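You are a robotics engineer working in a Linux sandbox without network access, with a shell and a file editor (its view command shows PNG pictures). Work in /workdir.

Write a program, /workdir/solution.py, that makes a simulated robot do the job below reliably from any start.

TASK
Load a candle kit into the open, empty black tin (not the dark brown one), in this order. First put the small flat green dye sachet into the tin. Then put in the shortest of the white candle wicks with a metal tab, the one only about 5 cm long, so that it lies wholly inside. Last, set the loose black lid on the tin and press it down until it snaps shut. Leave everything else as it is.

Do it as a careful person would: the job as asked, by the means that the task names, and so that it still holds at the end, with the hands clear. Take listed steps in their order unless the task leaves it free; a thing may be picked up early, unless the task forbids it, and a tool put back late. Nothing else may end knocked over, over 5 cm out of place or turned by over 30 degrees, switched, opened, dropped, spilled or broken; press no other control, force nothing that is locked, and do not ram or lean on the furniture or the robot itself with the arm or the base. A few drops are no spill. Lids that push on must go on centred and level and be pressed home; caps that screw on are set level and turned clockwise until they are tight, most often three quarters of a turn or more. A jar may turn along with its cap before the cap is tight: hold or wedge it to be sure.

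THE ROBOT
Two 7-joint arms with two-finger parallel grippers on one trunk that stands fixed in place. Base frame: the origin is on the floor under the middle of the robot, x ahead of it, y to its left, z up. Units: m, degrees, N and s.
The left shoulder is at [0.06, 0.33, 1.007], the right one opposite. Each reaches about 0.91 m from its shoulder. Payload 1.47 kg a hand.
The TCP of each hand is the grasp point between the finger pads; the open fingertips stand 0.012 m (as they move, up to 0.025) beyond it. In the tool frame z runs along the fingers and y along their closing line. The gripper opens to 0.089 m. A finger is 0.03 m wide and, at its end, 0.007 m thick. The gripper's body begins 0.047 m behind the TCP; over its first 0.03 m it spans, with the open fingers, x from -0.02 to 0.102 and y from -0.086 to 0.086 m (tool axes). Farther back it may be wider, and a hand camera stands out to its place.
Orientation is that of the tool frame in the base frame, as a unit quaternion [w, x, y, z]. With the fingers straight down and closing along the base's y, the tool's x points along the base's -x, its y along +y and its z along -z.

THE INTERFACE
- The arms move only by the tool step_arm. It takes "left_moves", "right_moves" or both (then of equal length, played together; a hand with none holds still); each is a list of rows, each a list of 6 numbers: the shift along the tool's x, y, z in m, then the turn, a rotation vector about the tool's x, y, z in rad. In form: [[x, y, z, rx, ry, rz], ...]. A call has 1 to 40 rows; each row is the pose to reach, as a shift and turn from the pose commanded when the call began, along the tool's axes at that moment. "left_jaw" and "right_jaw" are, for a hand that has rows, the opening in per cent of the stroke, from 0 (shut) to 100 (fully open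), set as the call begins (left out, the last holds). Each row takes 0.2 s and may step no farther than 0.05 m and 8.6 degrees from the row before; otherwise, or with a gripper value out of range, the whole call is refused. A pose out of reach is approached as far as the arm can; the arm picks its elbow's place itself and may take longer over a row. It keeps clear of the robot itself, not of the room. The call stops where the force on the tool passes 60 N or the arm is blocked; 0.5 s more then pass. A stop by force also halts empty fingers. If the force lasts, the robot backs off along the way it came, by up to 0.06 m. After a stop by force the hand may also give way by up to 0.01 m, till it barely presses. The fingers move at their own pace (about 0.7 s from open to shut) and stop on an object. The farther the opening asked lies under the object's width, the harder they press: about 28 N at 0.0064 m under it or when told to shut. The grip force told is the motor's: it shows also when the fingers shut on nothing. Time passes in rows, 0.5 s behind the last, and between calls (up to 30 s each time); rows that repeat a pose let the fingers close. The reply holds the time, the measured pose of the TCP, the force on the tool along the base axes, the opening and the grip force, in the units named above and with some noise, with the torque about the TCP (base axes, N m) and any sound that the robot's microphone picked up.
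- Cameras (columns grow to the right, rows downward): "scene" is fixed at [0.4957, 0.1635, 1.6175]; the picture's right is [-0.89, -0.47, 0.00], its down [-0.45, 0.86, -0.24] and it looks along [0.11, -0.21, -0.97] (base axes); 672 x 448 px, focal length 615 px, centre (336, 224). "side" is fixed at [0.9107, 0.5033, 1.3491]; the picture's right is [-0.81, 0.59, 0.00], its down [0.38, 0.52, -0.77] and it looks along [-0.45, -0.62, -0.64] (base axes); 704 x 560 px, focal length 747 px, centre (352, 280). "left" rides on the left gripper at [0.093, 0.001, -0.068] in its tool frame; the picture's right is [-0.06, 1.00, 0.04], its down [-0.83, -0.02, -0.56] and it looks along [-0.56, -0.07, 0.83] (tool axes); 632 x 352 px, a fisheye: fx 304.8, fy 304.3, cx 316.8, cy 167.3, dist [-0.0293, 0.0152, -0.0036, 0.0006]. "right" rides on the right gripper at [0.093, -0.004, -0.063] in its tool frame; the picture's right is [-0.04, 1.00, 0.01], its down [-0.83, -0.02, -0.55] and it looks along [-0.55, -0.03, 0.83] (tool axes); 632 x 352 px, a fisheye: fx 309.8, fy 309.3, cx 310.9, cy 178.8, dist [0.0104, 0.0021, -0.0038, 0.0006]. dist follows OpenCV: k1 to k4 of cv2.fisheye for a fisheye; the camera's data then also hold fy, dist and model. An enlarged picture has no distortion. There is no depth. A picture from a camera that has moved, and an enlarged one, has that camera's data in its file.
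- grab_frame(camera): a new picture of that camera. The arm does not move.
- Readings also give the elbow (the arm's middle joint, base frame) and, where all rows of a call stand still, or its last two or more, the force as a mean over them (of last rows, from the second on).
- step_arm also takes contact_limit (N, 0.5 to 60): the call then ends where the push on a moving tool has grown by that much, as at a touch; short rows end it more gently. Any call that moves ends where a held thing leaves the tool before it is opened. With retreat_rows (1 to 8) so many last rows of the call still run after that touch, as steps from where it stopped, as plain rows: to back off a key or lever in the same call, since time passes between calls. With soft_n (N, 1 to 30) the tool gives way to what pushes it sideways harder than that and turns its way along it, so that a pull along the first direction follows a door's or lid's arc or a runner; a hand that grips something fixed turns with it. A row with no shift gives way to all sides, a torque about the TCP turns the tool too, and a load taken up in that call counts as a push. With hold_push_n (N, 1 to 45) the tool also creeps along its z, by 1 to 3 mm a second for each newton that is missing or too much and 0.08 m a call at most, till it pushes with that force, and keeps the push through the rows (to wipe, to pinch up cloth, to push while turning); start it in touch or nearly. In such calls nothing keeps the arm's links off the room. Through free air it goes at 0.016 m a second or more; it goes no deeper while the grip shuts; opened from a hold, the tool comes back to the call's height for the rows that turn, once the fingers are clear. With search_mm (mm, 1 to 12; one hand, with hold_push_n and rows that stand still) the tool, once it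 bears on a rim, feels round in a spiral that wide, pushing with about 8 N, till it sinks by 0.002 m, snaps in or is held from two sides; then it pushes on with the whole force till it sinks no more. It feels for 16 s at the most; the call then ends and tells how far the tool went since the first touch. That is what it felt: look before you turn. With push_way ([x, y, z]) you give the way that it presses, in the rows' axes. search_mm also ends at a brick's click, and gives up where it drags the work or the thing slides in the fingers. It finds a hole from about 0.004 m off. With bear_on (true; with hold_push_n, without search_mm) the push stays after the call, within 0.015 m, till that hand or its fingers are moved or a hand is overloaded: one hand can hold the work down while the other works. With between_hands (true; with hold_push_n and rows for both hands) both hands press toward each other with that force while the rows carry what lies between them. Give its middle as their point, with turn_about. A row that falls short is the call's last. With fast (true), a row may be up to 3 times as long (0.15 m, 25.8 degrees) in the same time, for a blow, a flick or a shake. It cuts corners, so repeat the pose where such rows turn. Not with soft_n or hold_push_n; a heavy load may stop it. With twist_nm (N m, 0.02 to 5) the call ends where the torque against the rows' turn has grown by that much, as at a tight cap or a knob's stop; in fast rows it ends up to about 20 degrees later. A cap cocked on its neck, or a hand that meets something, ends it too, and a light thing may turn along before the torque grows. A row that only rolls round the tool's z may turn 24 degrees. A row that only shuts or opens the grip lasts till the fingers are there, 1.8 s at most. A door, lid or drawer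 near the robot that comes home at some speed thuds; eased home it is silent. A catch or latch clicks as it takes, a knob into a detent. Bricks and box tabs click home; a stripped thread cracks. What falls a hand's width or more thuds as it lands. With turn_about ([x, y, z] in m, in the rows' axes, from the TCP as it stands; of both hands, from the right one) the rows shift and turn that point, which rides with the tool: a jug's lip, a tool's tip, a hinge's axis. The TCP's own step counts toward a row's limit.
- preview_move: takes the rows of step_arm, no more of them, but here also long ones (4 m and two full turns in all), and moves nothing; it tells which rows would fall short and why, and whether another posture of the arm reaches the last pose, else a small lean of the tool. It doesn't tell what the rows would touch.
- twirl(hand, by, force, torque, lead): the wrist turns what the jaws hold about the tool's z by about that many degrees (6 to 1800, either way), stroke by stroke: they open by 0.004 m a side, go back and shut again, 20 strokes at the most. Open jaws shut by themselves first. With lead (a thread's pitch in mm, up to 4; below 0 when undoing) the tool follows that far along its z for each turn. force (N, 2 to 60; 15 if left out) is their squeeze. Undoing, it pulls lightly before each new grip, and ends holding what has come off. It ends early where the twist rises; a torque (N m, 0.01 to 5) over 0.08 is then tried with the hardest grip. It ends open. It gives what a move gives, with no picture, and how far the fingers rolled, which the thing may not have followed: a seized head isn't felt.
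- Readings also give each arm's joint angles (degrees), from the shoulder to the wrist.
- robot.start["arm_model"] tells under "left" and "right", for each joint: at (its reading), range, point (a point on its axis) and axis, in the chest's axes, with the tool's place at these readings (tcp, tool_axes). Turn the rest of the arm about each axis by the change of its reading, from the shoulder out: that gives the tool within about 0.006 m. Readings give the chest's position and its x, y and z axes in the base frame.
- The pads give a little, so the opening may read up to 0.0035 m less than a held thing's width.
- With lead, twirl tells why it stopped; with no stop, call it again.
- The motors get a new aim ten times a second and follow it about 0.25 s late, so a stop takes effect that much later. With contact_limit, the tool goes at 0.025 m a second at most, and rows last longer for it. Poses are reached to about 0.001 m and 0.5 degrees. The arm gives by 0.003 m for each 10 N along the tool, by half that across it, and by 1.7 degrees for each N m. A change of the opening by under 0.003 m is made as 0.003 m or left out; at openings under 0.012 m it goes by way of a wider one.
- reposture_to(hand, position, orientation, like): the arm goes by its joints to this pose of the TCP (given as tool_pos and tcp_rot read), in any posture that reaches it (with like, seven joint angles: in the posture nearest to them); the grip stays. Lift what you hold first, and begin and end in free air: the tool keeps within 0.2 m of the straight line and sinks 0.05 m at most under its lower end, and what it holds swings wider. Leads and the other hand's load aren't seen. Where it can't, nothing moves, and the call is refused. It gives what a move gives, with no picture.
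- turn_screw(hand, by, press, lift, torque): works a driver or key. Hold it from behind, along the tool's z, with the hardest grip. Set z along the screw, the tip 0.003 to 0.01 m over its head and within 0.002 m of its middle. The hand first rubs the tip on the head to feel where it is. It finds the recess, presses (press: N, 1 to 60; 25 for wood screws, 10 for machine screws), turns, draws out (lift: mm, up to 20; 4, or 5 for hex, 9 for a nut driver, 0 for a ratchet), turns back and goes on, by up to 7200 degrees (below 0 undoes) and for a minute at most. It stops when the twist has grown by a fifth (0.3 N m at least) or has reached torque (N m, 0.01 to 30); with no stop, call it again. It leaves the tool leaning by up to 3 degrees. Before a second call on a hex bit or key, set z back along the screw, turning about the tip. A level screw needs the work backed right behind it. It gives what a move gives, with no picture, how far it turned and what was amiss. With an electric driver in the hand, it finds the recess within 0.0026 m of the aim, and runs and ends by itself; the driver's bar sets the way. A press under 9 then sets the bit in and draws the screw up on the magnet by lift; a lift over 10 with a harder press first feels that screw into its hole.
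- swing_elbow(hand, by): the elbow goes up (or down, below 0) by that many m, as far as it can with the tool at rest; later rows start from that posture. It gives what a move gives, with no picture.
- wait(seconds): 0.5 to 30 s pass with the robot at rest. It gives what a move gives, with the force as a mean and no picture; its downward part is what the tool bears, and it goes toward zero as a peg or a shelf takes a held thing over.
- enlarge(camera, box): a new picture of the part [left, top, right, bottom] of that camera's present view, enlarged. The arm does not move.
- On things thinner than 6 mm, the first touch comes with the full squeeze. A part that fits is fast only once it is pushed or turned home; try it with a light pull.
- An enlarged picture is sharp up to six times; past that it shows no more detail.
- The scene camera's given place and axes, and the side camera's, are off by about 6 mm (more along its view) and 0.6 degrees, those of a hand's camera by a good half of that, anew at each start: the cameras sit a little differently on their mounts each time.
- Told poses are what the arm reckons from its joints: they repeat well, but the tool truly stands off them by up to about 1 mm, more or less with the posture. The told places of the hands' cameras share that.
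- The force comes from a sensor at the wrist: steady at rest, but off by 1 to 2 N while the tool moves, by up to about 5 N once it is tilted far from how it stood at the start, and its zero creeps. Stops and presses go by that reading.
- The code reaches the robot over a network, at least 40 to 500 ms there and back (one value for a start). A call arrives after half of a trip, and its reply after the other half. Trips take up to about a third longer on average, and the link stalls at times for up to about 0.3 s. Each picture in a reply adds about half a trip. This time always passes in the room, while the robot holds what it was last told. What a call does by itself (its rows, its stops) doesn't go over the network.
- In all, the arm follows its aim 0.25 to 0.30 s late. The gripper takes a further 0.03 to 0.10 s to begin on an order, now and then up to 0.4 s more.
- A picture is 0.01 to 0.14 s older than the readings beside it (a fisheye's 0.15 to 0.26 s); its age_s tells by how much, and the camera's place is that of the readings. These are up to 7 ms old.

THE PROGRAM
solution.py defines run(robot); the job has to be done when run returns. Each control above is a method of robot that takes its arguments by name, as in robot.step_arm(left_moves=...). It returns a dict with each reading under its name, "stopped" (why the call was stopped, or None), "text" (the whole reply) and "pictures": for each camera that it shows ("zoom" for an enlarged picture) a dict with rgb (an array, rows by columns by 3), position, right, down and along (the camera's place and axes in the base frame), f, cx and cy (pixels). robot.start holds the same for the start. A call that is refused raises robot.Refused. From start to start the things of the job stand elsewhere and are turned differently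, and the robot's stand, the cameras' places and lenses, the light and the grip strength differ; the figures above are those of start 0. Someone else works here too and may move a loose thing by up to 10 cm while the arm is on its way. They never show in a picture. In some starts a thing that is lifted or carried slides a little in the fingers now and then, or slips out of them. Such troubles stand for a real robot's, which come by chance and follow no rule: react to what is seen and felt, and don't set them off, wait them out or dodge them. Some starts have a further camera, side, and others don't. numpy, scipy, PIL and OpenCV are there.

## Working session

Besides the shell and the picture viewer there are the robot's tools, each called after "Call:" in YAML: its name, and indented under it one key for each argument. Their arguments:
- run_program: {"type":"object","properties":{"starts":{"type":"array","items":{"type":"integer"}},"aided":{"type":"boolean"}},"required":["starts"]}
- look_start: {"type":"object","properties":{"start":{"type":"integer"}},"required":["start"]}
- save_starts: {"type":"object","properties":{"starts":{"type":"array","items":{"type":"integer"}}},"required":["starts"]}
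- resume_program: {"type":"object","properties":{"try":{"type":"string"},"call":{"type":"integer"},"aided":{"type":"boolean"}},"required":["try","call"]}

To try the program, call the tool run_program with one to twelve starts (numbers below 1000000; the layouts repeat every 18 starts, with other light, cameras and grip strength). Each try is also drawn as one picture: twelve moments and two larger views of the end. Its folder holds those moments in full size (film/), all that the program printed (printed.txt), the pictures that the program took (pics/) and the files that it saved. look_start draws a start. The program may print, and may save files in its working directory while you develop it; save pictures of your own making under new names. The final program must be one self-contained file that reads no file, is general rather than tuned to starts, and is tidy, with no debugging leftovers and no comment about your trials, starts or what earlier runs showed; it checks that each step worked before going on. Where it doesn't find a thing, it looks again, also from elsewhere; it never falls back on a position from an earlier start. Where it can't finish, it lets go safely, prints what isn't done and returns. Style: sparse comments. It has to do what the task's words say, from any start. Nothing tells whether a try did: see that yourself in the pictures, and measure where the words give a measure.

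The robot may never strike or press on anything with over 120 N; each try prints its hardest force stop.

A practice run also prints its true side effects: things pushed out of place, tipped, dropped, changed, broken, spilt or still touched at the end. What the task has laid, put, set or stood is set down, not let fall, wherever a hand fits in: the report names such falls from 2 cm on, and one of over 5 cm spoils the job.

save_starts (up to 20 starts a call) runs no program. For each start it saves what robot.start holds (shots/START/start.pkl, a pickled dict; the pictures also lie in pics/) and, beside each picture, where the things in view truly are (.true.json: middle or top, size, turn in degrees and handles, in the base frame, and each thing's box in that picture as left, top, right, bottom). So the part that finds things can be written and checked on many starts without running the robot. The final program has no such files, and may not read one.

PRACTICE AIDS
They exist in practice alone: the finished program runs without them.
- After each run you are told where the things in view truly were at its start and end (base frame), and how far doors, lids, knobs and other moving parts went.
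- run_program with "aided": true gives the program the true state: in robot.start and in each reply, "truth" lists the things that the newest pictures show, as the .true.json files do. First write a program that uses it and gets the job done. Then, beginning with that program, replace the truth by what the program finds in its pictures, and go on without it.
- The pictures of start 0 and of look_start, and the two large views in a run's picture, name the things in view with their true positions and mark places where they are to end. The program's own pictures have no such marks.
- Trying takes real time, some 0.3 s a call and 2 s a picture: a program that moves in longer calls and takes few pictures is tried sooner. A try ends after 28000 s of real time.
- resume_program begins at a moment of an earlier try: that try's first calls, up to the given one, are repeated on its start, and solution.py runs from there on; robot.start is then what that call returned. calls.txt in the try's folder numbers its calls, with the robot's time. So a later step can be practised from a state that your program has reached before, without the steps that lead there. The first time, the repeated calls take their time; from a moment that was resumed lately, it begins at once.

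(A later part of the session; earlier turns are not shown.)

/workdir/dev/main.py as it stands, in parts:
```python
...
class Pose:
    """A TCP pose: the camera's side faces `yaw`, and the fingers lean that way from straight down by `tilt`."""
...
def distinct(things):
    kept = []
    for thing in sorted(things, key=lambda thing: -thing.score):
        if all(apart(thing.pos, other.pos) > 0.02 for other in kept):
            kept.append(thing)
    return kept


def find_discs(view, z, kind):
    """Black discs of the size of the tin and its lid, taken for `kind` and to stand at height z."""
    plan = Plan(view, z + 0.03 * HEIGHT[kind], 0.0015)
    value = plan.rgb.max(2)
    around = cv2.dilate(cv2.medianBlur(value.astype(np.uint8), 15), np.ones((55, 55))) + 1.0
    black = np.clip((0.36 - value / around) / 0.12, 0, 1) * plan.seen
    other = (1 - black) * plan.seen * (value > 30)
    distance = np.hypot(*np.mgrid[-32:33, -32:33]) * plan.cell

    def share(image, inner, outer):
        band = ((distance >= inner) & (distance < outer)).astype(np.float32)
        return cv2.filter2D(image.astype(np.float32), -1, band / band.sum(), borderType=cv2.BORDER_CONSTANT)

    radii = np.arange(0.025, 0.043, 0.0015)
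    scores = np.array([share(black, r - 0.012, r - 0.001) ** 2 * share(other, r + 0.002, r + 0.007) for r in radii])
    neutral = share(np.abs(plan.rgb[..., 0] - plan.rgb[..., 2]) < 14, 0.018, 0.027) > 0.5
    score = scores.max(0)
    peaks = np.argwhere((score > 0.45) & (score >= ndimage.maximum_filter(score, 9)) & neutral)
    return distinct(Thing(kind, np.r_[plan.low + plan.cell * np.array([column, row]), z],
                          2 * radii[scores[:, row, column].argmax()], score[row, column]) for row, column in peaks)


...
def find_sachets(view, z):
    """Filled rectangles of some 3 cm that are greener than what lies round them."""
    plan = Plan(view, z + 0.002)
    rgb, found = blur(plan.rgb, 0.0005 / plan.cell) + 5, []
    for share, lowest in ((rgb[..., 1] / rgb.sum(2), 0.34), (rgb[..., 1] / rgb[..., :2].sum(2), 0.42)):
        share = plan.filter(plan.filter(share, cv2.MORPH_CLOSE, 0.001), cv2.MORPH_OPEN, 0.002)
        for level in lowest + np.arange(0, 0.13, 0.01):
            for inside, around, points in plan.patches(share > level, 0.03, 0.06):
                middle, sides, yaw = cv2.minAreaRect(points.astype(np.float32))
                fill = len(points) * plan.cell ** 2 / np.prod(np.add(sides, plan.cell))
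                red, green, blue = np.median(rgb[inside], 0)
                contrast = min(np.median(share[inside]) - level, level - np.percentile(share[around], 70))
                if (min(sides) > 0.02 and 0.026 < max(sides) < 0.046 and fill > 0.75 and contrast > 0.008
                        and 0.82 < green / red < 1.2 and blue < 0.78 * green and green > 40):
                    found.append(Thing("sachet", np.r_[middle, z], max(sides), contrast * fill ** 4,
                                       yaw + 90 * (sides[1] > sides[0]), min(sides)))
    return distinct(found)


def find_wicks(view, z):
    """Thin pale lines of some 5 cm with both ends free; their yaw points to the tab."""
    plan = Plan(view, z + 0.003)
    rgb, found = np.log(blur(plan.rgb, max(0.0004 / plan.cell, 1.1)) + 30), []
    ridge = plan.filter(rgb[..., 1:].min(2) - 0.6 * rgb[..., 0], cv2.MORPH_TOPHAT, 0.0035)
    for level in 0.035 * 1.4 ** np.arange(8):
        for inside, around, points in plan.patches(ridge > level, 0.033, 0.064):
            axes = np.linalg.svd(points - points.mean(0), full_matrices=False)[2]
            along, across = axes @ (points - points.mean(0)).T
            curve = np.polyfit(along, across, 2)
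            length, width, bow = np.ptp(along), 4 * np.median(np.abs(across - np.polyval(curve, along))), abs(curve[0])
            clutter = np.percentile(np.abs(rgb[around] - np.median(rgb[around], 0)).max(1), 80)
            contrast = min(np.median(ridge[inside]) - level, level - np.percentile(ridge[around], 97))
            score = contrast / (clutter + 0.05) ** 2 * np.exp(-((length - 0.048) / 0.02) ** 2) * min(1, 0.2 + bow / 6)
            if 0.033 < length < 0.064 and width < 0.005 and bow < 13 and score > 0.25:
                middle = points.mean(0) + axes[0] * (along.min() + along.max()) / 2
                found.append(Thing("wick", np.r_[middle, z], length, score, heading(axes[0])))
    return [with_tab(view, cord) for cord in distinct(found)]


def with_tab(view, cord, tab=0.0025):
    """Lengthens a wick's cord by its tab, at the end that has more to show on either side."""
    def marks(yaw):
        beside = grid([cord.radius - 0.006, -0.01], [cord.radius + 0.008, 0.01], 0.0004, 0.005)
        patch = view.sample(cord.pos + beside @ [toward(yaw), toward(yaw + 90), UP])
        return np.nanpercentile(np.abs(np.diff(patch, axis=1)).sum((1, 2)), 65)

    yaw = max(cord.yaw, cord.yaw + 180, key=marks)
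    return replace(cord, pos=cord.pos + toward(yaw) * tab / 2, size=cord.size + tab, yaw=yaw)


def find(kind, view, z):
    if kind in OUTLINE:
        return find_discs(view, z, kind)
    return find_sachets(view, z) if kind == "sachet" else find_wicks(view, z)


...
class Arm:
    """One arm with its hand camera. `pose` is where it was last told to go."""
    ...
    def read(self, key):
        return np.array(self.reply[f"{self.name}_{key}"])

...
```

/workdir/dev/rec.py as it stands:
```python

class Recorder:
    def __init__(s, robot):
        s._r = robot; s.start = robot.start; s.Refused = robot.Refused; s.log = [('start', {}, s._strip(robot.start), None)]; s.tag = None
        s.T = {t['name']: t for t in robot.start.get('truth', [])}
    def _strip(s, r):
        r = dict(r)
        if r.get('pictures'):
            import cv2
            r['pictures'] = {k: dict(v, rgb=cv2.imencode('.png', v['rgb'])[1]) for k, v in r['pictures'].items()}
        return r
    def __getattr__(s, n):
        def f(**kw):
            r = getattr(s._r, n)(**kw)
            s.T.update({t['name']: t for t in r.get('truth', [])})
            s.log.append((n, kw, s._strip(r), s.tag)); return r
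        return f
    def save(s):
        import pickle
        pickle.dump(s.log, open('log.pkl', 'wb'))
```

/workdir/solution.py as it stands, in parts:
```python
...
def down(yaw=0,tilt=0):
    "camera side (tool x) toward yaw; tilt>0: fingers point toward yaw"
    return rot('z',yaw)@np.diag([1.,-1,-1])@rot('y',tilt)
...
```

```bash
        turn = np.hypot(goal.yaw - self.pose.yaw, goal.tilt - self.pose.tilt)
        if turn > 120:
            return all(self.move(pose, opening, step, settle, **options) for pose in self.pose.steps_to(goal, 2))
        start, distance = self.pose, np.linalg.norm(goal.pos - self.pose.pos)
        poses = start.steps_to(goal, int(np.clip(np.ceil(max(distance / step, turn / 7)), 1, 40 - settle))) + [goal] * settle
        options[f"{self.name}_moves"] = [
            np.r_[(pose.pos - start.pos) @ self.rot, Rotation.from_matrix(self.rot.T @ pose.rot).as_rotvec()].tolist()
            for pose in poses]
        if opening is not None:
            options[f"{self.name}_jaw"] = float(np.clip(100 * opening / STROKE, 0, 100))
        self.reply = self.robot.step_arm(**options)
        self.sounds += str(self.reply.get("heard", ""))
        if not self.reply["stopped"] and "out of reach" not in self.reply["text"]:
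            self.pose, self.rot = goal, goal.rot
            return True
        pos, self.rot = self.measured()
        yaw = goal.yaw + (heading(self.rot[:, 0]) - goal.yaw + 180) % 360 - 180
        self.pose = Pose(pos, yaw, np.degrees(np.arcsin(self.rot[2, 0])))
        return False

    def ease(self, goal, step=0.002, force=3):
        return self.move(goal, step=step, contact_limit=force)

    def set_jaws(self, opening):
        self.move(self.pose, opening, settle=4)

    def wide_view(self):
        return undistort(self.robot.grab_frame(camera=self.name)["pictures"][self.name])

    def enlarged(self, middle, half):
        size = np.array(self.lens["rgb"].shape[1::-1])
        half = min(half, size[1] / 2)
        middle = np.clip(middle, half, size - half)
        box = np.r_[middle - half, middle + half].round().astype(int).tolist()
        return self.robot.enlarge(camera=self.name, box=box)["pictures"]["zoom"]

    def view_of(self, place, radius):
        v = self.eye_axes @ (self.in_tool(place) - self.eye)
        distance, f = np.linalg.norm(v), self.lens["f"]
        middle = unit(v[:2]) * np.arccos(v[2] / distance) * f + [self.lens["cx"], self.lens["cy"]]
        return View(self.enlarged(middle, np.arctan(radius / distance) * f), self.mount)


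# ---------------------------------------------------------------- the job

class Job:
    def __init__(self, robot):
        self.robot = robot
        self.arms = [Arm(robot, "left"), Arm(robot, "right")]
        self.arm = self.arms[0]
        self.overhead = min(arm.rest.pos[2] for arm in self.arms) + 0.06
        self.middle = np.array([0.65, 0, self.overhead - 0.36])
        self.clutter, self.ground = np.zeros((0, 3)), []
        self.known, self.seen_by, self.view, self.held = {}, {}, None, None
        self.chance = np.random.default_rng(0)

    @property
    def table(self):
        return self.middle[2]

    def set_table(self, z):
        for thing in self.known.values():
            thing.pos = thing.pos + (z - self.table) * UP
        self.middle[2] = z

    # ---- looking

    def fixed_views(self):
        self.arm.park()
        for name in ("scene", "side"):
            if name in self.robot.start["pictures"]:
                yield View(self.robot.grab_frame(camera=name)["pictures"][name])

    def sweeping_views(self):
        for aside, ahead in itertools.product((0, 0.2, -0.2), (-0.08, 0.1)):
            place = np.r_[self.middle[:2] + [ahead, aside], self.overhead]
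            self.use(min(self.arms, key=lambda arm: apart(arm.shoulder, place) - 0.15 * (arm is self.arm)), place)
            self.travel(self.arm.viewpoint(place, self.arm.facing(place), 30), STROKE)
            yield View(self.arm.wide_view(), self.arm.mount)

    def sightings(self, kind, view, within=0.45):
        return [thing for thing in find(kind, view, self.table) if apart(thing.pos, self.middle) < within
                and min(apart(thing.pos, arm.shoulder) for arm in self.arms) < REACH]

    def take_stock(self):
        for arm in self.arms:
            arm.park()
        for view in self.fixed_views():
            things = [thing for kind, count in (("lid", 2), ("sachet", 1), ("wick", 1))
                      for thing in self.sightings(kind, view, np.inf)[:count]]
            if things:
                self.middle = np.median([thing.pos for thing in things], 0)
            if len(things) > 2:
                break
        places = np.array([thing.pos for thing in things if apart(thing.pos, self.middle) < 0.35] or [self.middle])
        self.use(min(self.arms, key=lambda arm: apart(places, arm.shoulder).max()), *places)

    def switch_to(self, arm):
        if arm is not self.arm:
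            self.arm.park()
            self.arm = arm

    def use(self, arm, *places):
        self.switch_to(arm)
        if arm.mount is None:
            self.survey(np.array([*places, *(thing.pos for thing in self.known.values())]))

    def survey(self, places):
        """Calibrates the hand's camera and maps the table from six viewpoints."""
        arm, wide, narrow = self.arm, [], []
        middle = (places.min(0) + places.max(0)) / 2 * LEVEL
        yaw = arm.facing(middle)
        for onward in (0.05, 0.12, -0.03):
            for ahead, aside, turn, tilt in ((0, 0.09, 70, 15), (0, 0.07, 0, 34), (-0.08, 0, 0, 42),
                                             (0.05, 0, 0, 34), (0, -0.07, 0, 34), (0, -0.09, -70, 15)):
                place = middle + (onward + ahead) * toward(yaw) + aside * toward(yaw + 90) + self.overhead * UP
                arm.move(arm.viewpoint(place, yaw + turn, tilt), STROKE, settle=4)
                wide.append(arm.wide_view())
                narrow.append(arm.enlarged([arm.lens["cx"], arm.lens["cy"]], np.inf))
            arm.mount, points = calibrate(narrow)
            z = table_height(points, middle + self.table * UP)
            if z is not None:
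                break
        else:
            raise Stuck("the table's height could not be measured")
        if not self.ground:
            self.set_table(z)
        views = [View(picture, arm.mount) for picture in wide]
        self.clutter = np.r_[self.clutter, relief(views, middle + 0.03 * toward(yaw) + self.table * UP)]
        self.ground += [(view, bare_table(view, places * LEVEL + self.table * UP)) for view in views]
        for thing in self.known.values():
            self.remember(thing)

    def remember(self, thing):
        self.known[thing.kind] = thing
        own = (apart(self.clutter, thing.pos) < thing.radius + 0.009) & (self.clutter[:, 2] < thing.top[2] + 0.01)
        self.clutter = self.clutter[~own]

    def look_down(self, place, offset=0.0):
        arm, yaw = self.arm, self.arm.facing(place)
        self.travel(arm.viewpoint(place * LEVEL + (self.table + 0.23) * UP - offset * toward(yaw), yaw, 28), STROKE)
        return arm.view_of(place, 0.085)

    def measure(self, view, guess):
        things = find(guess.kind, view, guess.pos[2])
        if guess.kind in OUTLINE:
            things = [fit for fit in (fit_round(view, disc) for disc in things) if fit.score > 0.45]
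        things = [thing for thing in things if apart(thing.pos, guess.pos) < 0.05]
        return max(things, key=lambda thing: thing.score, default=None)

    def is_as_tall(self, view, thing):
        """Tells the tin from its lid by how the outline shifts in a second view."""
        other = self.measure(view, replace(thing, kind="lid" if thing.kind == "tin" else "tin"))
        second = self.look_down(thing.pos, 0.07)
        own, rival = (fit_round(second, t, 0.0002, 0, 0.0002, band=0.002).score if t else 0 for t in (thing, other))
        return own > max(rival, 0.35)

    def inspect(self, guess):
        for offset in (0, 0.06):
            view = self.look_down(guess.pos, offset)
            thing = self.measure(view, guess)
            if thing and apart(thing.pos, guess.pos) > 0.025:
                view = self.look_down(thing.pos, offset)
                thing = self.measure(view, thing)
            if thing:
                self.view, last = view, self.known.get(thing.kind)
                familiar = thing.kind not in OUTLINE or (last and apart(thing.pos, last.pos) < 0.02)
                return thing if familiar or self.is_as_tall(view, thing) else None

    def guesses(self, kind):
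        if kind in self.known:
            yield self.known[kind]
        else:
            agreed = [thing for view, _ in self.ground[-5:-1] for thing in self.sightings(kind, view)]
            yield from distinct(replace(thing, score=self.likelihood(thing, agreed)) for thing in agreed)[:1]
        for view in itertools.chain(self.fixed_views(), self.sweeping_views(), self.fixed_views()):
            yield from self.sightings(kind, view)[:3]

    def likelihood(self, thing, sightings):
        support = sum(other.score for other in sightings if apart(other.pos, thing.pos) < 0.015)
        if thing.kind in OUTLINE:
            heights = self.clutter[apart(self.clutter, thing.pos) < thing.radius + 0.005, 2] - self.table
            if (np.sum(np.abs(heights - 0.032) < 0.011) > 40) != (thing.kind == "tin"):
                support *= 0.1
        return support

    def locate(self, kind):
        """Finds a thing and measures it from close by, with the arm that suits it."""
        for guess in self.guesses(kind):
            taken = [thing.pos for other, thing in self.known.items() if other in OUTLINE and other != kind]
            if guess is not self.known.get(kind) and any(apart(guess.pos, pos) < 0.025 for pos in taken):
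                continue
            self.use(min(self.arms, key=lambda arm: self.effort(arm, guess)), guess.pos)
            thing = self.inspect(guess)
            if thing:
                self.seen_by[kind] = self.arm
                self.remember(thing)
                return thing
        raise Stuck(f"the {kind} was not found")

    # ---- planning

    def crowding(self, poses, opening, skip=None):
        """How much of what stands on the table lies in the way of the hand and its load."""
        rounds = [ring(place, thing.radius) for thing in self.known.values() if thing.kind in OUTLINE and thing.kind != skip
                  for place in np.linspace(thing.pos, thing.top, 3)]
        points, total = np.concatenate([self.clutter, *rounds]), 0
        for pose in poses:
            gap = outside_hand((points - pose.pos) @ pose.rot, opening)
            if self.held:
                load = pose.at(self.held.point)
                beside = apart(points, load) - self.held.thing.radius
                gap = np.minimum(gap, np.maximum(beside, np.abs(points[:, 2] - load[2] - 0.006) - 0.008))
            total += np.clip(1 - gap / 0.003, 0, 3).sum()
        return total

    def covered(self, points):
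        """The share of these places at which something other than bare table was seen."""
        points = (points * LEVEL + self.table * UP).reshape(1, -1, 3)
        votes = np.concatenate([view.sample(points, bare) for view, bare in self.ground])
        return np.mean(np.nansum(votes, 0) < 0.6 * np.isfinite(votes).sum(0))

    def strain(self, arm, pose):
        turn = abs(pose.yaw - arm.facing(pose.pos))
        return np.interp(arm.slack(pose), [-1, 0, 0.006, 0.025], [1000, 30, 1, 0]) + np.interp(turn, [30, 95, 115], [0, 0.5, 30])

    def grasps(self, arm, thing):
        if thing.kind == "sachet":
            ways = [(turn, tilt, -0.012, span, span + 0.009, 0.4 * span, cost + abs(tilt - 25) / 10)
                    for turns, span, cost in (((90, 270), thing.size, 0), ((0, 180), thing.width, 2))
                    for turn in turns for tilt in (18, 25, 32)]
        elif thing.kind == "wick":
            ways = [(turn, tilt, 0, 0.005, opening, 0, tilt / 8 + (opening < 0.02) / 2)
                    for turn in (0, 180) for tilt in (0, 8, 15) for opening in (0.016, 0.024)]
        else:
            ways = [(turn, tilt, -0.006, thing.size, thing.size + 0.014, thing.size - 0.009, abs(tilt - 28) / 12)
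                    for turn in range(0, 360, 12) for tilt in (28, 34, 40)]
        facing = arm.facing(thing.pos)
        for turn, tilt, x, span, opening, closing, cost in ways:
            yaw = facing + (thing.yaw + turn - facing + 180) % 360 - 180
            if abs(yaw - facing) < 115:
                pose = Pose.putting(fingertip(span, x), thing.pos, yaw, tilt)
                pose += (thing.pos - pose.at(fingertip(span, -0.0155))) * UP
                yield Grasp(thing, pose, (thing.pos - pose.pos) @ pose.rot, opening, closing, cost + self.strain(arm, pose))

    def effort(self, arm, thing):
        change = 0.8 * (arm is not self.arm)
        if thing.kind == "tin":
            return change + 20 * max(apart(thing.pos, arm.shoulder) - 0.82, 0)
        at_tin = arm.upright(fingertip(0), self.known["tin"].pos, 14 if thing.kind == "wick" else 26)
        lean = max(at_tin.tilt - 14, 0) / 3 if thing.kind == "wick" else 0
        return change + min(grasp.cost for grasp in self.grasps(arm, thing)) + self.strain(arm, at_tin) + lean

    def hindrance(self, grasp):
        pad = grid([-0.018, grasp.opening / 2 - 0.002], [0.019, grasp.opening / 2 + 0.01], 0.003, fingertip(grasp.opening)[2])
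        footing = self.covered(grasp.pose.at(np.r_[pad, pad * [1, -1, 1]]))
        return 8 * footing + self.crowding([grasp.pose], grasp.opening, grasp.thing.kind) / 15

    def travel(self, goal, opening=None):
        """Goes up, across and down to the goal, by the lowest way that is clear."""
        arm, start = self.arm, self.arm.pose
        width = max(arm.read("gripper_width"), opening or 0)
        skip = self.held and self.held.thing.kind

        def route(extra, retreat):
            height = goal.pos[2] + extra
            lifted = start + (max(height - start.pos[2], 0) * UP - retreat * toward(start.yaw))
            return [start, lifted, goal + extra * UP, goal]

        def cost(way):
            corners = route(*way)
            poses = [pose for a, b in zip(corners, corners[1:])
                     for pose in a.steps_to(b, int(np.ceil(np.linalg.norm(a.pos - b.pos) / 0.015)))]
            return max(self.crowding(poses, width, skip), 15) + 300 * sum(way) + 1000 * (min(map(arm.slack, corners[1:])) < 0)

        corners = route(*min(itertools.product((0, 0.02, 0.045, 0.08), (0, 0.025, 0.06)), key=cost))
        stops = [b for a, b in zip(corners, corners[1:]) if np.linalg.norm(a.pos - b.pos) > 0.008][:-1] + [goal]
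        return all(arm.move(pose, opening, 0.015 if self.held else 0.04, 4 * (pose is goal)) for pose in stops)

    # ---- handling

    def withdraw(self):
        arm = self.arm
        arm.move(arm.pose + 0.006 * UP, step=0.003)
        arm.move(arm.pose.back(max(self.table + 0.09 - arm.pose.at(fingertip(0))[2], 0.02)), step=0.015)

    def gripping(self):
        width = self.arm.read("gripper_width")
        if self.held.thing.kind == "wick":
            return 0.001 < width < 0.009
        return self.held.thing.kind == "sachet" or width > self.held.closing + 0.002

    def pick(self, thing, attempt):
        arm = self.arm
        grasp = min(self.grasps(arm, thing), key=lambda g: g.cost + self.hindrance(g) + self.chance.uniform(0, 0.6 * attempt))
        if arm.slack(grasp.pose) < 0:
            raise Stuck(f"the {thing.kind} is out of reach")
        self.travel(grasp.pose.back(0.1), grasp.opening)
        close = {"sachet": self.pinch, "wick": self.pinch, "lid": self.clasp}[thing.kind]
        if arm.ease(grasp.pose + 0.009 * UP, 0.005, 5) and close(grasp, attempt):
            self.held = grasp
            if self.gripping():
                arm.move(grasp.pose + 0.008 * UP, step=0.003)
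                return True
            self.held = None
            arm.set_jaws(grasp.opening)
        self.withdraw()
        return False

    def feel_table(self, grasp):
        """Lowers the open fingers onto the table, and corrects its height and the grasp by what they meet."""
        if self.arm.ease(grasp.pose + -0.014 * UP, 0.001, 2):
            return False
        error = self.arm.where(fingertip(grasp.opening, -0.0155))[2] - self.table
        if error > 0.007:
            return False
        self.set_table(self.table + error)
        grasp.pose += error * UP
        return True

    def pinch(self, grasp, attempt):
        arm = self.arm
        if not self.feel_table(grasp):
            return False
        press = min(0.002 + 0.0007 * attempt, 0.0045) if grasp.thing.kind == "sachet" else -0.0005
        arm.move(grasp.pose + (arm.pose.pos[2] - press - grasp.pose.pos[2]) * UP, settle=1)
        arm.set_jaws(grasp.closing)
        return True

    def clasp(self, grasp, attempt):
        arm = self.arm
        if grasp.thing.pos[2] < self.table + 0.01 and not self.feel_table(grasp):
            return False
        arm.move(grasp.pose + 0.0015 * UP, step=0.003, settle=3)
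        lid = fit_round(arm.view_of(grasp.thing.pos, 0.055), grasp.thing, 0.002, 0, 0.001)
        if lid.score < 0.4 - 0.05 * attempt or apart(lid.pos, grasp.thing.pos) > 0.005:
            return False
        grasp.thing, grasp.point = lid, arm.in_tool(lid.pos)
        arm.set_jaws(grasp.closing)
        return True

    def let_go(self, opening):
        self.arm.set_jaws(opening)
        self.held = None

    def put_back(self):
        if self.held and self.gripping():
            pose = self.held.pose
            self.travel(pose + 0.03 * UP)
            self.arm.ease(pose + 0.001 * UP)
            self.let_go(self.held.opening)
            self.withdraw()
        self.held = None

    def carry_over_tin(self, pose):
        """Brings the load over the tin, and sees that both are still there."""
        arm, tin = self.arm, self.known["tin"]
        if not (self.travel(pose) and self.gripping()):
            return False
        view = arm.view_of(tin.top, 0.06)
        seen = fit_round(view, tin, 0.005, 0.001, 0.0003)
        if seen.score < 0.3 or apart(seen.pos, tin.pos) > 0.005:
            return False
        if self.held.thing.kind == "sachet":
            between = arm.where(grid([-0.024, -0.003], [0, 0.003], 0.0005, fingertip(0)[2]))
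            _, green, blue = view.sample(between).transpose(2, 0, 1)
            return np.mean(green - blue > 4 + 0.3 * green) > 0.3
        return True

    def place_sachet(self):
        arm, tin, grasp = self.arm, self.known["tin"], self.held
        pose = arm.upright(fingertip(grasp.thing.size, -0.012), tin.top, round(grasp.pose.tilt))
        if not self.carry_over_tin(pose + 0.01 * UP):
            return False
        arm.ease(pose + -0.001 * UP)
        self.let_go(grasp.opening - 0.007)
        arm.move(pose + 0.015 * UP, step=0.005)
        return True

    def place_wick(self):
        """The wick nearly spans the tin, so it goes in aslant: the low end first, then the high one."""
        arm, tin = self.arm, self.known["tin"]
        pose = arm.upright(fingertip(0.005), tin.top, 14)
        along, depth = toward(pose.yaw), tin.top[2] - self.table - 0.007
        if not self.carry_over_tin(pose + 0.02 * UP):
            return False
        for shift in (0, -0.004, 0.004, -0.008, 0.008):
            way = [pose + ((shift + ahead) * along + height * UP) for ahead, height in
                   ((0.005, 0.017), (0.005, 0.002), (-0.002, -0.001), (-0.002, -0.013), (0.001, -depth))]
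            all(arm.ease(step) for step in way)
            if not self.gripping() or arm.pose.pos[2] < pose.pos[2] - 0.012:
                arm.move(arm.pose + 0.002 * UP)
                self.let_go(0.013)
                arm.move(arm.pose + 0.035 * UP, step=0.005)
                return True
            arm.move(arm.pose + (way[0].pos - arm.pose.pos) * UP, step=0.005)
        return False

    def tuck_in(self, tin, line):
        """Pushes a wick that leans on the wall down flat."""
        arm, off = self.arm, (line.mean(0) - tin.pos) * LEVEL
        pose = arm.upright(fingertip(0), tin.pos + off * min(1, 0.006 / np.linalg.norm(off)))
        self.travel(pose + 0.07 * UP, 0)
        arm.ease(pose + 0.012 * UP, force=4)
        arm.move(pose + 0.07 * UP, step=0.008)

    def is_inside(self, kind, placed):
        for look in range(3):
            tin = self.locate("tin")
            dye, line = contents(self.view, tin)
            if kind == "sachet":
                return dye > 0.015 ** 2
            shown = extent(line) / self.known["wick"].size
            if shown < 0.4 or shown > 0.82 or look == 2:
                return shown > (0.4 if placed else 0.75)
            self.tuck_in(tin, line)

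    def load(self, kind):
        for attempt in range(ATTEMPTS):
            thing = self.locate(kind)
            if self.seen_by["tin"] is not self.arm:
                self.locate("tin")
                thing = self.locate(kind)
            if self.pick(thing, attempt):
                placed = self.place_sachet() if kind == "sachet" else self.place_wick()
                self.put_back()
                if self.is_inside(kind, placed):
                    return
        raise Stuck(f"the {kind} would not go into the tin")

    def line_up_lid(self):
        """Holds the lid beside the tin, over bare table, and measures both. Gives the pose that puts it on the rim."""
        arm, tin, grasp = self.arm, self.known["tin"], self.held

        def cost(pose):
            under = ring(pose.at(grasp.point), grasp.thing.radius + 0.01)
            return self.strain(arm, pose) + 4 * self.covered(under) + self.crowding([pose], grasp.opening, "lid") / 15

        beside = min((Pose.putting(grasp.point, tin.top + 0.008 * UP - (tin.size + 0.012) * toward(yaw), yaw, grasp.pose.tilt)
                      for yaw in arm.facing(tin.pos) + np.arange(-90, 91, 15)),
                     key=lambda pose: cost(pose) + self.strain(arm, pose + (tin.size + 0.012) * toward(pose.yaw)))
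        if not (self.travel(beside) and self.gripping()):
            return None
        tin = fit_round(arm.view_of(tin.top, 0.052), tin, 0.005, 0, 0.001)
        lid = replace(grasp.thing, pos=arm.where(grasp.point))
        lid = fit_round(arm.view_of(lid.pos, 0.055), lid, 0.003, 0.0005, 0, 0.02)
        if tin.score < 0.4:
            return None
        self.remember(tin)
        if lid.score > 0.4:
            grasp.point = arm.in_tool(lid.pos)
        return Pose.putting(grasp.point, tin.top, beside.yaw, beside.tilt)

    def place_lid(self):
        arm, grasp = self.arm, self.held
        shifts = 0.0013 * np.array([(0, 0), (0.5, 0), (-1, 0), (0, 1), (0, -1), (1.5, 0), (-2, 0), (0, 0)])
        for ahead, aside in shifts:
            pose = self.line_up_lid()
            if pose is None:
                return
            rim = self.known["tin"].top + ahead * toward(pose.yaw) + aside * toward(pose.yaw + 90)
            for height in (0.008, 0.003):
                arm.move(pose + height * UP, step=0.012, settle=3)
                pose += (rim - arm.where(grasp.point)) * LEVEL
            if not self.gripping():
                return
            touched = not arm.ease(pose + -0.016 * UP, 0.001, 5)
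            if touched and arm.where(grasp.point)[2] < rim[2] - 0.005:
                self.let_go(grasp.opening)
                arm.move(arm.pose + 0.02 * UP, step=0.005)
                return
            arm.move(pose + 0.008 * UP, step=0.004)

    def lid_on_tin(self):
        """Looks whether the lid lies on the tin, and tells whether it is centred there."""
        tin, lid = self.known["tin"], self.known["lid"]
        view = self.look_down(tin.top)
        lid = self.measure(view, replace(lid, pos=tin.top - 0.006 * UP))
        if lid is None or contents(view, replace(lid, size=0.9 * lid.size))[0] > 0.012 ** 2:
            self.locate("tin")
            return False
        self.remember(lid)
        return apart(lid.pos, tin.pos) < 0.005

    def press(self, place):
        """Pushes down ever harder, till the lid snaps, while keeping the fingers from creeping sideways."""
        arm = self.arm
        pose = arm.upright(fingertip(0), place)
        if pose.tilt:
            pose = arm.upright(fingertip(0, -0.0155), place, pose.tilt)
        self.travel(pose.back(0.06), 0)
        arm.ease(pose + 0.012 * UP, 0.005, 5)
        if not arm.ease(pose + -0.012 * UP, 0.001):
            touch = arm.pose
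            for _ in range(14):
                creep = (arm.read("tool_pos") - touch.pos - 0.00015 * arm.read("force")) * LEVEL
                moved = arm.move(arm.pose + (-0.002 * UP - creep), step=0.001, settle=2)
                if not moved or "snap" in arm.sounds or arm.read("force")[2] > HARDEST_PUSH:
                    break
            arm.move(touch + 0.003 * UP, step=0.0015)
        self.withdraw()

    def snapped(self):
        return any("snap" in arm.sounds for arm in self.arms)

    def shut(self):
        for attempt in range(ATTEMPTS):
            if self.pick(self.locate("lid"), attempt):
                self.place_lid()
                self.put_back()
                if self.lid_on_tin():
                    break
        else:
            raise Stuck("the lid would not sit on the tin")
        place = self.known["lid"].pos
        self.switch_to(min(self.arms, key=lambda arm: max(apart(place, arm.shoulder), 0.68) - 0.02 * (arm is self.arm)))
        for offset in (np.zeros(3), *ring(0, 0.018, 4)):
            if not self.snapped():
                self.press(self.known["lid"].top + offset)
        if not self.snapped():
            raise Stuck("the lid did not snap")

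    def clear_hands(self):
        self.put_back()
        self.arm.park()


def run(robot):
    job = Job(robot)
    steps = [("look over the table", job.take_stock),
             ("find the tin", lambda: job.locate("tin")),
             ("put the dye sachet into the tin", lambda: job.load("sachet")),
             ("put the short wick into the tin", lambda: job.load("wick")),
             ("shut the tin with its lid", job.shut),
             ("clear the hands", job.clear_hands)]
    for done, (_, step) in enumerate(steps):
        try:
            step()
        except (Stuck, robot.Refused) as trouble:
            print(f"Stopped, as {trouble}. Not done: {'; '.join(name for name, _ in steps[done:-1])}.")
            job.clear_hands()
            return
    print("The sachet and the wick are in the tin, and its lid has snapped shut.")
E
cat > t1.py <<'E'
from data import *
import main as m
ims=[];lab=[]
# tab end and centre error
o=[]
for d in items('look wick'):
    if d['run']=='46' and d['T'][W]['tilt']>30: continue
    t=m.find('wick',m.View(d['pic'],d['mount']),d['z0'])[0]; T=d['T'][W]; e=(t.pos-T['centre'])*1000
    o.append((wrap(t.yaw-T['yaw'],360),e@m.toward(t.yaw),e@m.toward(t.yaw+90),(t.size-T['size'][0])*1000,t.score))
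print(np.array(o).T.round(1))
for tag in ('look tin','look tin with sachet','look tin with wick','look tin with lid'):
  o=[]
  for d in items(tag):
    if d['run']=='46' and tag!='look tin with wick': continue
    v=m.View(d['pic'],d['mount']); t=m.fit_round(v,m.find('tin',v,d['z0'])[0]); a,l=m.contents(v,t); o.append((a*1e6,m.extent(l)*1000,t.score*100))
  print(tag); print(np.array(o).T.astype(int))
for r in (36,39,41,44,48,49):
    I=list(items('scan?',runs=[r]))[:6]; d=I[0]; z=d['z0']; T=dict(I[-1]['T'])
    P=np.array([np.r_[T[n]['centre'][:2],z] for n in (S,W,TIN,LID) if n in T]); c=(P.min(0)+P.max(0))/2
    V=[m.View(m.undistort(d['pic']),d['mount']) for d in I]
    t0=time.time(); C=m.relief(V,c+[.03,0,0]); print(r,len(C),time.time()-t0)
    G=m.grid(c-.3,c+.3,0.002,z)
    ims.append(np.nan_to_num(np.nanmedian([v.sample(G) for v in V],0)))
    votes=np.array([v.sample(G,m.bare_table(v,P)) for v in V]); cov=np.nansum(votes,0)<0.6*np.isfinite(votes).sum(0)
    im=np.dstack([np.where(cov,0,np.where(np.isfinite(votes).any(0),110,60))]*3).astype(np.uint8)
    C=C[np.argsort(C[:,2])]; ij=((C[:,:2]-c[:2]+.3)/.002).round().astype(int).clip(0,298)
    col=cv2.applyColorMap(((C[:,2]-z)/0.1*255).clip(0,255).astype(np.uint8)[None],cv2.COLORMAP_JET)[0,:,::-1]
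    for a in (0,1):
      for b in (0,1): im[ij[:,1]+a,ij[:,0]+b]=col
    ims.append(im); lab+=[r,r]
sheet(ims,'m1.png',4,420,lab)
E
python -W ignore t1.py
```

```text
[[-178.6  179.7  179.1 -179.7  179.3 -178.3  179.1 -177.8 -178.9 -180.   179.3  179.7  179.4  179.1  179.5 -179.9 -178.7 -179.9]
 [   2.7    2.     0.4    2.5    1.7    2.2    2.1    1.8    2.2    1.3    0.9    1.2    1.9    1.3    2.1    1.3    1.9    0.9]
 [  -2.6   -2.1   -3.8   -2.7   -2.8   -2.6   -3.1   -2.3   -2.5   -4.    -2.4   -2.4   -3.2   -2.9   -2.7   -3.    -2.9   -2.3]
 [   1.7   -0.1   -0.2    1.5   -0.2    2.3    0.1    1.6    1.7   -0.9    0.    -0.7   -1.3   -0.5   -0.6   -0.3    1.7   -0.5]
 [   4.3    9.6    7.1    4.6    9.3   13.4    8.     5.6    7.6    9.    17.3    9.8   11.1    6.1    7.6   11.5   11.8    9.5]]
look tin
[[   0 1008    0  936    0    0    0    0  865    0    0    0    0    0    0    0    0 1216    0    0    0]
 [   0    0    0    0    0    0    0    0    0    0    0    0    0    0    0    0    0    1    0    0    0]
 [ 100  100  100   92  100  100  100   98   99  100   98   96  100  100  100  100  100  100  100   55   95]]
look tin with sachet
[[ 995  977 1137  940  914  896  876  976 1095 1197 1128 1096 1126 1192 1159 1193  909]
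 [   0    0    0    0    0    0    0    0    0    0    0    0    0    0    0    0    0]
 [ 100  100  100  100  100  100  100   96   95  100  100  100  100  100  100   72   96]]
look tin with wick
[[1001  980 1171  968  940  815  894 1004 1077 1258 1001 1152 1071 1063 1188 1164 1243  909]
 [  51   47   52   46   46   45   45   48   51   53   49   50   51   52   54   53   53   47]
 [ 100   98  100  100  100  100  100   96   96  100  100  100  100  100  100  100   55   97]]
look tin with lid
[[  0   0   0   0   0   0   0   0   0   0   0   0   0   0]
 [  0   0   0   0   0   0   0   0   0   0   0   0   0   0]
 [100  96  99 100  99  98  78  76  93  85  90  96  68  99]]
36 5230 5.3816704750061035
39 4475 4.890416622161865
41 4300 4.862163305282593
44 5609 5.327907562255859
48 4398 5.169050216674805
49 6498 5.275697708129883
```

View /workdir/pics/m1.png

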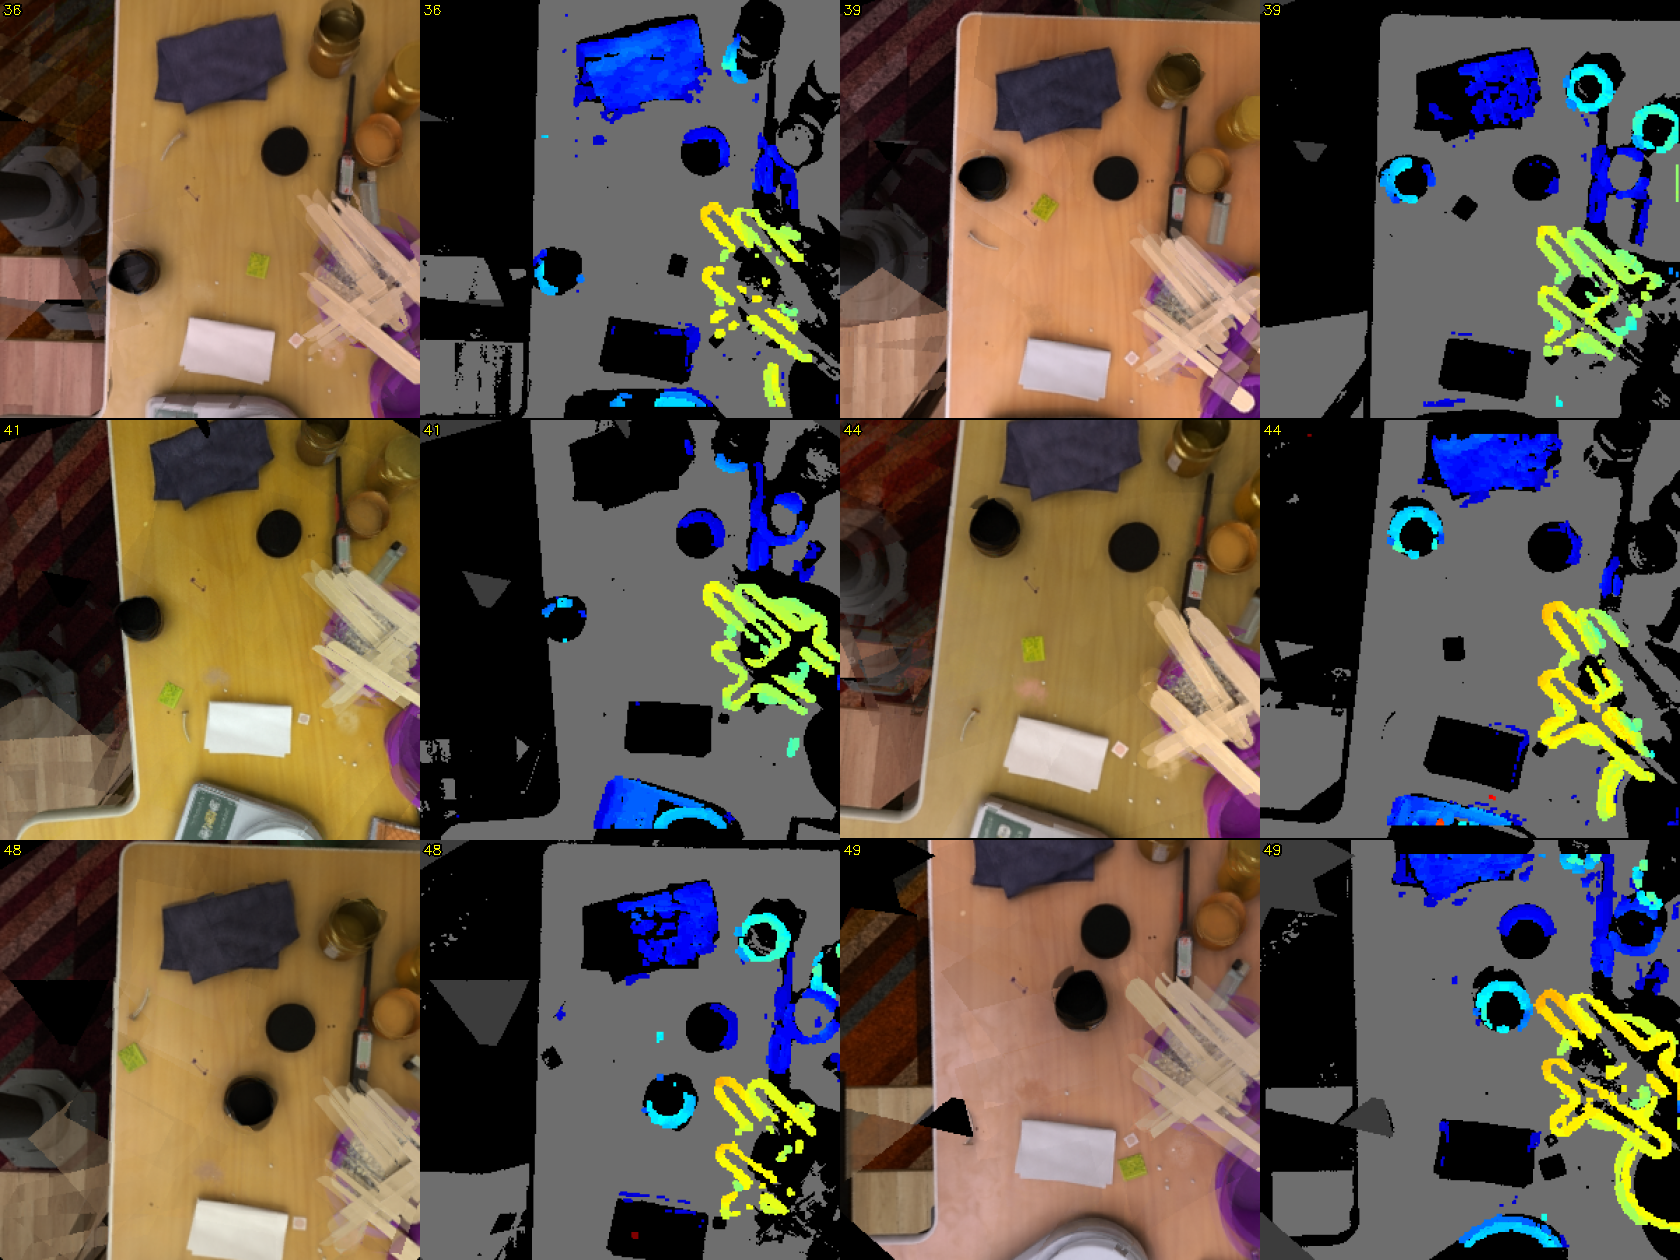

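```bash
cd /workdir/dev; python - <<'E'
s=open('main.py').read()
a=s.index('def with_tab'); b=s.index('def find(kind')
s=s[:a]+s[b:]
s=s.replace("    return [with_tab(view, cord) for cord in distinct(found)]","    return distinct(found)")
s=s.replace("with both ends free; their yaw points to the tab.","with both ends free.")
s=s.replace("(score > 0.45) & (score >=","(score > 0.38) & (score >=").replace("if fit.score > 0.45]","if fit.score > 0.4]")
open('main.py','w').write(s)
E
cat > trace.py <<'E'


np.set_printoptions(precision=4, suppress=True, linewidth=200)
def _s(x):
    if isinstance(x, Thing): return f'<{x.kind} {x.pos} d{x.size*1000:.1f} s{x.score:.2f} y{x.yaw:.0f}>'
    if isinstance(x, Pose): return f'<{x.pos} y{x.yaw:.0f} t{x.tilt:.0f}>'
    if isinstance(x, Grasp): return f'<G {_s(x.pose)} o{x.opening*1000:.0f} c{x.cost:.1f}>'
    if isinstance(x, Arm): return x.name
    if isinstance(x, (View, Job)): return ''
    return str(x)[:80]
_D = [0]; _R = []; _LOG = []
def _out(t): _LOG.append(f'{len(_R[0].log)-1:3d} ' + ' ' * _D[0] + t)
def _wrap(f, name, pre=True):
    def g(*a, **k):
        args = ' '.join(_s(x) for x in a)
        if pre: _out(f'{name} {args}'); old = _R[0].tag; _R[0].tag = name
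        _D[0] += 1
        try: r = f(*a, **k)
        finally: _D[0] -= 1
        if pre: _R[0].tag = old
        if r is not None: _out(f'={name} {"" if pre else args} -> {_s(r)}')
        return r
    return g
for _n in 'survey locate inspect is_as_tall pick feel_table pinch clasp put_back carry_over_tin place_sachet place_wick tuck_in is_inside line_up_lid place_lid lid_on_tin press set_table'.split():
    if hasattr(Job, _n): setattr(Job, _n, _wrap(getattr(Job, _n), _n))
fit_round = _wrap(fit_round, 'fit', False)
_move = Arm.move
def _m(s, goal, *a, **k):
    r = _move(s, goal, *a, **k)
    _out(f'. {s.name[0]} {_s(goal)} e{((s.read("tool_pos")-goal.pos)*1000).round(1)} F{s.read("force")} w{s.read("gripper_width")*1000:.1f}/{s.read("grip_force")} {s.reply.get("heard","")} {"" if r else "STOP "+str(s.reply["stopped"])[28:70]}')
    return r
Arm.move = _m
_run = run
def run(robot):
    r = Recorder(robot); _R[:] = [r]
    try: _run(r)
    finally:
        r.save(); open('trace.txt', 'w').write('\n'.join(_LOG) + '\n')
        print('calls', len(r.log), 'picks', sum(' pick ' in l for l in _LOG), 'lineups', sum(' line_up_lid' in l for l in _LOG), 'presses', sum(' press ' in l for l in _LOG), 'tucks', sum(' tuck_in' in l for l in _LOG))
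E
mv trace.py tracer.py
cat > mk.sh <<'E'
cd /workdir; cat dev/main.py dev/rec.py dev/tracer.py $1 > solution.py; python -c "import solution"
E
sh mk.sh; python -m pyflakes main.py 2>&1 | head; python -c "
import main as m, base, numpy as np
print(np.abs(m.Pose(np.zeros(3),37,21).rot-base.down(37,21)).max())"
```

```text
python3.13: No module named pyflakes
2.220446049250313e-16
```

Call:
run_program:
  starts: [55,56]

```text
start 55: the program ran to its end; ended at 268 s after 175 calls; force stops 0; side effects: none; picture: runs/016_start55/film.png
truly, at the start (base frame, m): green dye sachet middle [0.685, -0.086, 0.706], turned 53.0 degrees; black tin middle [0.618, 0.0, 0.722], turned 108.0 degrees; very short tabbed candle wick middle [0.644, 0.109, 0.708], turned -51.0 degrees; dark blue rag middle [0.714, -0.198, 0.712], its own corners [[0.622, -0.151, 0.707], [0.665, -0.13, 0.708], [0.806, -0.191, 0.707], [0.777, -0.15, 0.707]], 55% lying open; scale unit key middle [0.639, 0.28, 0.726], slid to -0.0 (shut 0.0, open 0.001); scale tare key middle [0.635, 0.299, 0.726], slid to -0.0 (shut 0.0, open 0.001); scale power key middle [0.631, 0.317, 0.726], slid to -0.0 (shut 0.0, open 0.001); black tin lid middle [0.792, -0.076, 0.71], turned -52.0 degrees; waxy gold tin middle [0.869, -0.202, 0.724], turned -60.0 degrees; white paper serviette middle [0.717, 0.2, 0.707], its own corners [[0.648, 0.221, 0.705], [0.655, 0.228, 0.706], [0.774, 0.245, 0.706], [0.765, 0.249, 0.706]], 53% lying open; white kitchen scale middle [0.701, 0.348, 0.722], turned -78.0 degrees; probe sheath middle [0.892, -0.129, 0.711], turned 96.0 degrees
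truly, at the end (base frame, m): green dye sachet middle [0.617, 0.0, 0.71], turned 121.0 degrees; black tin middle [0.617, 0.0, 0.722], turned 108.0 degrees; very short tabbed candle wick middle [0.616, -0.005, 0.713], turned -39.0 degrees; scale power key middle [0.631, 0.317, 0.726], slid to -0.0 (shut 0.0, open 0.001); scale tare key middle [0.635, 0.299, 0.726], slid to -0.0 (shut 0.0, open 0.001); scale unit key middle [0.639, 0.28, 0.726], slid to -0.0 (shut 0.0, open 0.001); white kitchen scale middle [0.701, 0.348, 0.722], turned -78.0 degrees
truly, parts that move: scale unit key slides from 0 (shut) to 1 (open) mm: -0 at the start, -0 to -0 on the way, -0 at the end; scale tare key slides from 0 (shut) to 1 (open) mm: -0 at the start, -0 to -0 on the way, -0 at the end; scale power key slides from 0 (shut) to 1 (open) mm: -0 at the start, -0 to -0 on the way, -0 at the end; lighter button slides from 0 (shut) to 4 (open) mm: -0 at the start, -0 to -0 on the way, -0 at the end; thermometer power key slides from 0 (shut) to 1 (open) mm: -0 at the start, -0 to -0 on the way, -0 at the end; thermometer unit key slides from 0 (shut) to 1 (open) mm: -0 at the start, -0 to -0 on the way, -0 at the end
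Stopped, as the lid was not found. Not done: shut the tin with its lid.
calls 176 picks 2 lineups 0 presses 0 tucks 0

start 56: the program ran to its end; ended at 215 s after 117 calls; force stops 0; side effects: none; picture: runs/016_start56/film.png
truly, at the start (base frame, m): green dye sachet middle [0.684, -0.02, 0.768], turned 29.0 degrees; black tin middle [0.665, -0.13, 0.785], turned 48.0 degrees; very short tabbed candle wick middle [0.622, 0.077, 0.77], turned 2.0 degrees; scale unit key middle [0.719, 0.274, 0.79], slid to -0.0 (shut 0.0, open 0.001); scale tare key middle [0.718, 0.294, 0.79], slid to -0.0 (shut 0.0, open 0.001); scale power key middle [0.718, 0.315, 0.79], slid to -0.0 (shut 0.0, open 0.001); white paper serviette middle [0.774, 0.137, 0.769], its own corners [[0.702, 0.166, 0.767], [0.71, 0.173, 0.767], [0.839, 0.179, 0.768], [0.83, 0.186, 0.768]], 53% lying open; dark blue rag middle [0.734, -0.289, 0.774], its own corners [[0.64, -0.231, 0.769], [0.687, -0.212, 0.771], [0.833, -0.29, 0.769], [0.806, -0.243, 0.769]], 55% lying open; white kitchen scale middle [0.798, 0.334, 0.785], turned -88.0 degrees
truly, at the end (base frame, m): green dye sachet middle [0.662, -0.132, 0.772], turned 108.0 degrees; black tin middle [0.662, -0.132, 0.785], turned 47.0 degrees; very short tabbed candle wick middle [0.666, -0.134, 0.775], turned 12.0 degrees; scale power key middle [0.718, 0.315, 0.79], slid to -0.0 (shut 0.0, open 0.001); scale tare key middle [0.718, 0.294, 0.79], slid to -0.0 (shut 0.0, open 0.001); scale unit key middle [0.719, 0.274, 0.79], slid to -0.0 (shut 0.0, open 0.001); dark blue rag middle [0.734, -0.289, 0.774], its own corners [[0.64, -0.231, 0.769], [0.687, -0.212, 0.771], [0.833, -0.29, 0.769], [0.806,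 -0.243, 0.769]], 55% lying open; black tin lid middle [0.662, -0.132, 0.8], turned 10.0 degrees
truly, parts that move: scale unit key slides from 0 (shut) to 1 (open) mm: -0 at the start, -0 to -0 on the way, -0 at the end; scale tare key slides from 0 (shut) to 1 (open) mm: -0 at the start, -0 to -0 on the way, -0 at the end; scale power key slides from 0 (shut) to 1 (open) mm: -0 at the start, -0 to -0 on the way, -0 at the end; thermometer unit key slides from 0 (shut) to 1 (open) mm: -0 at the start, -0 to -0 on the way, -0 at the end; thermometer power key slides from 0 (shut) to 1 (open) mm: -0 at the start, -0 to -0 on the way, -0 at the end; lighter button slides from 0 (shut) to 4 (open) mm: -0 at the start, -0 to -0 on the way, -0 at the end
The sachet and the wick are in the tin, and its lid has snapped shut.
calls 118 picks 3 lineups 1 presses 1 tucks 0
```

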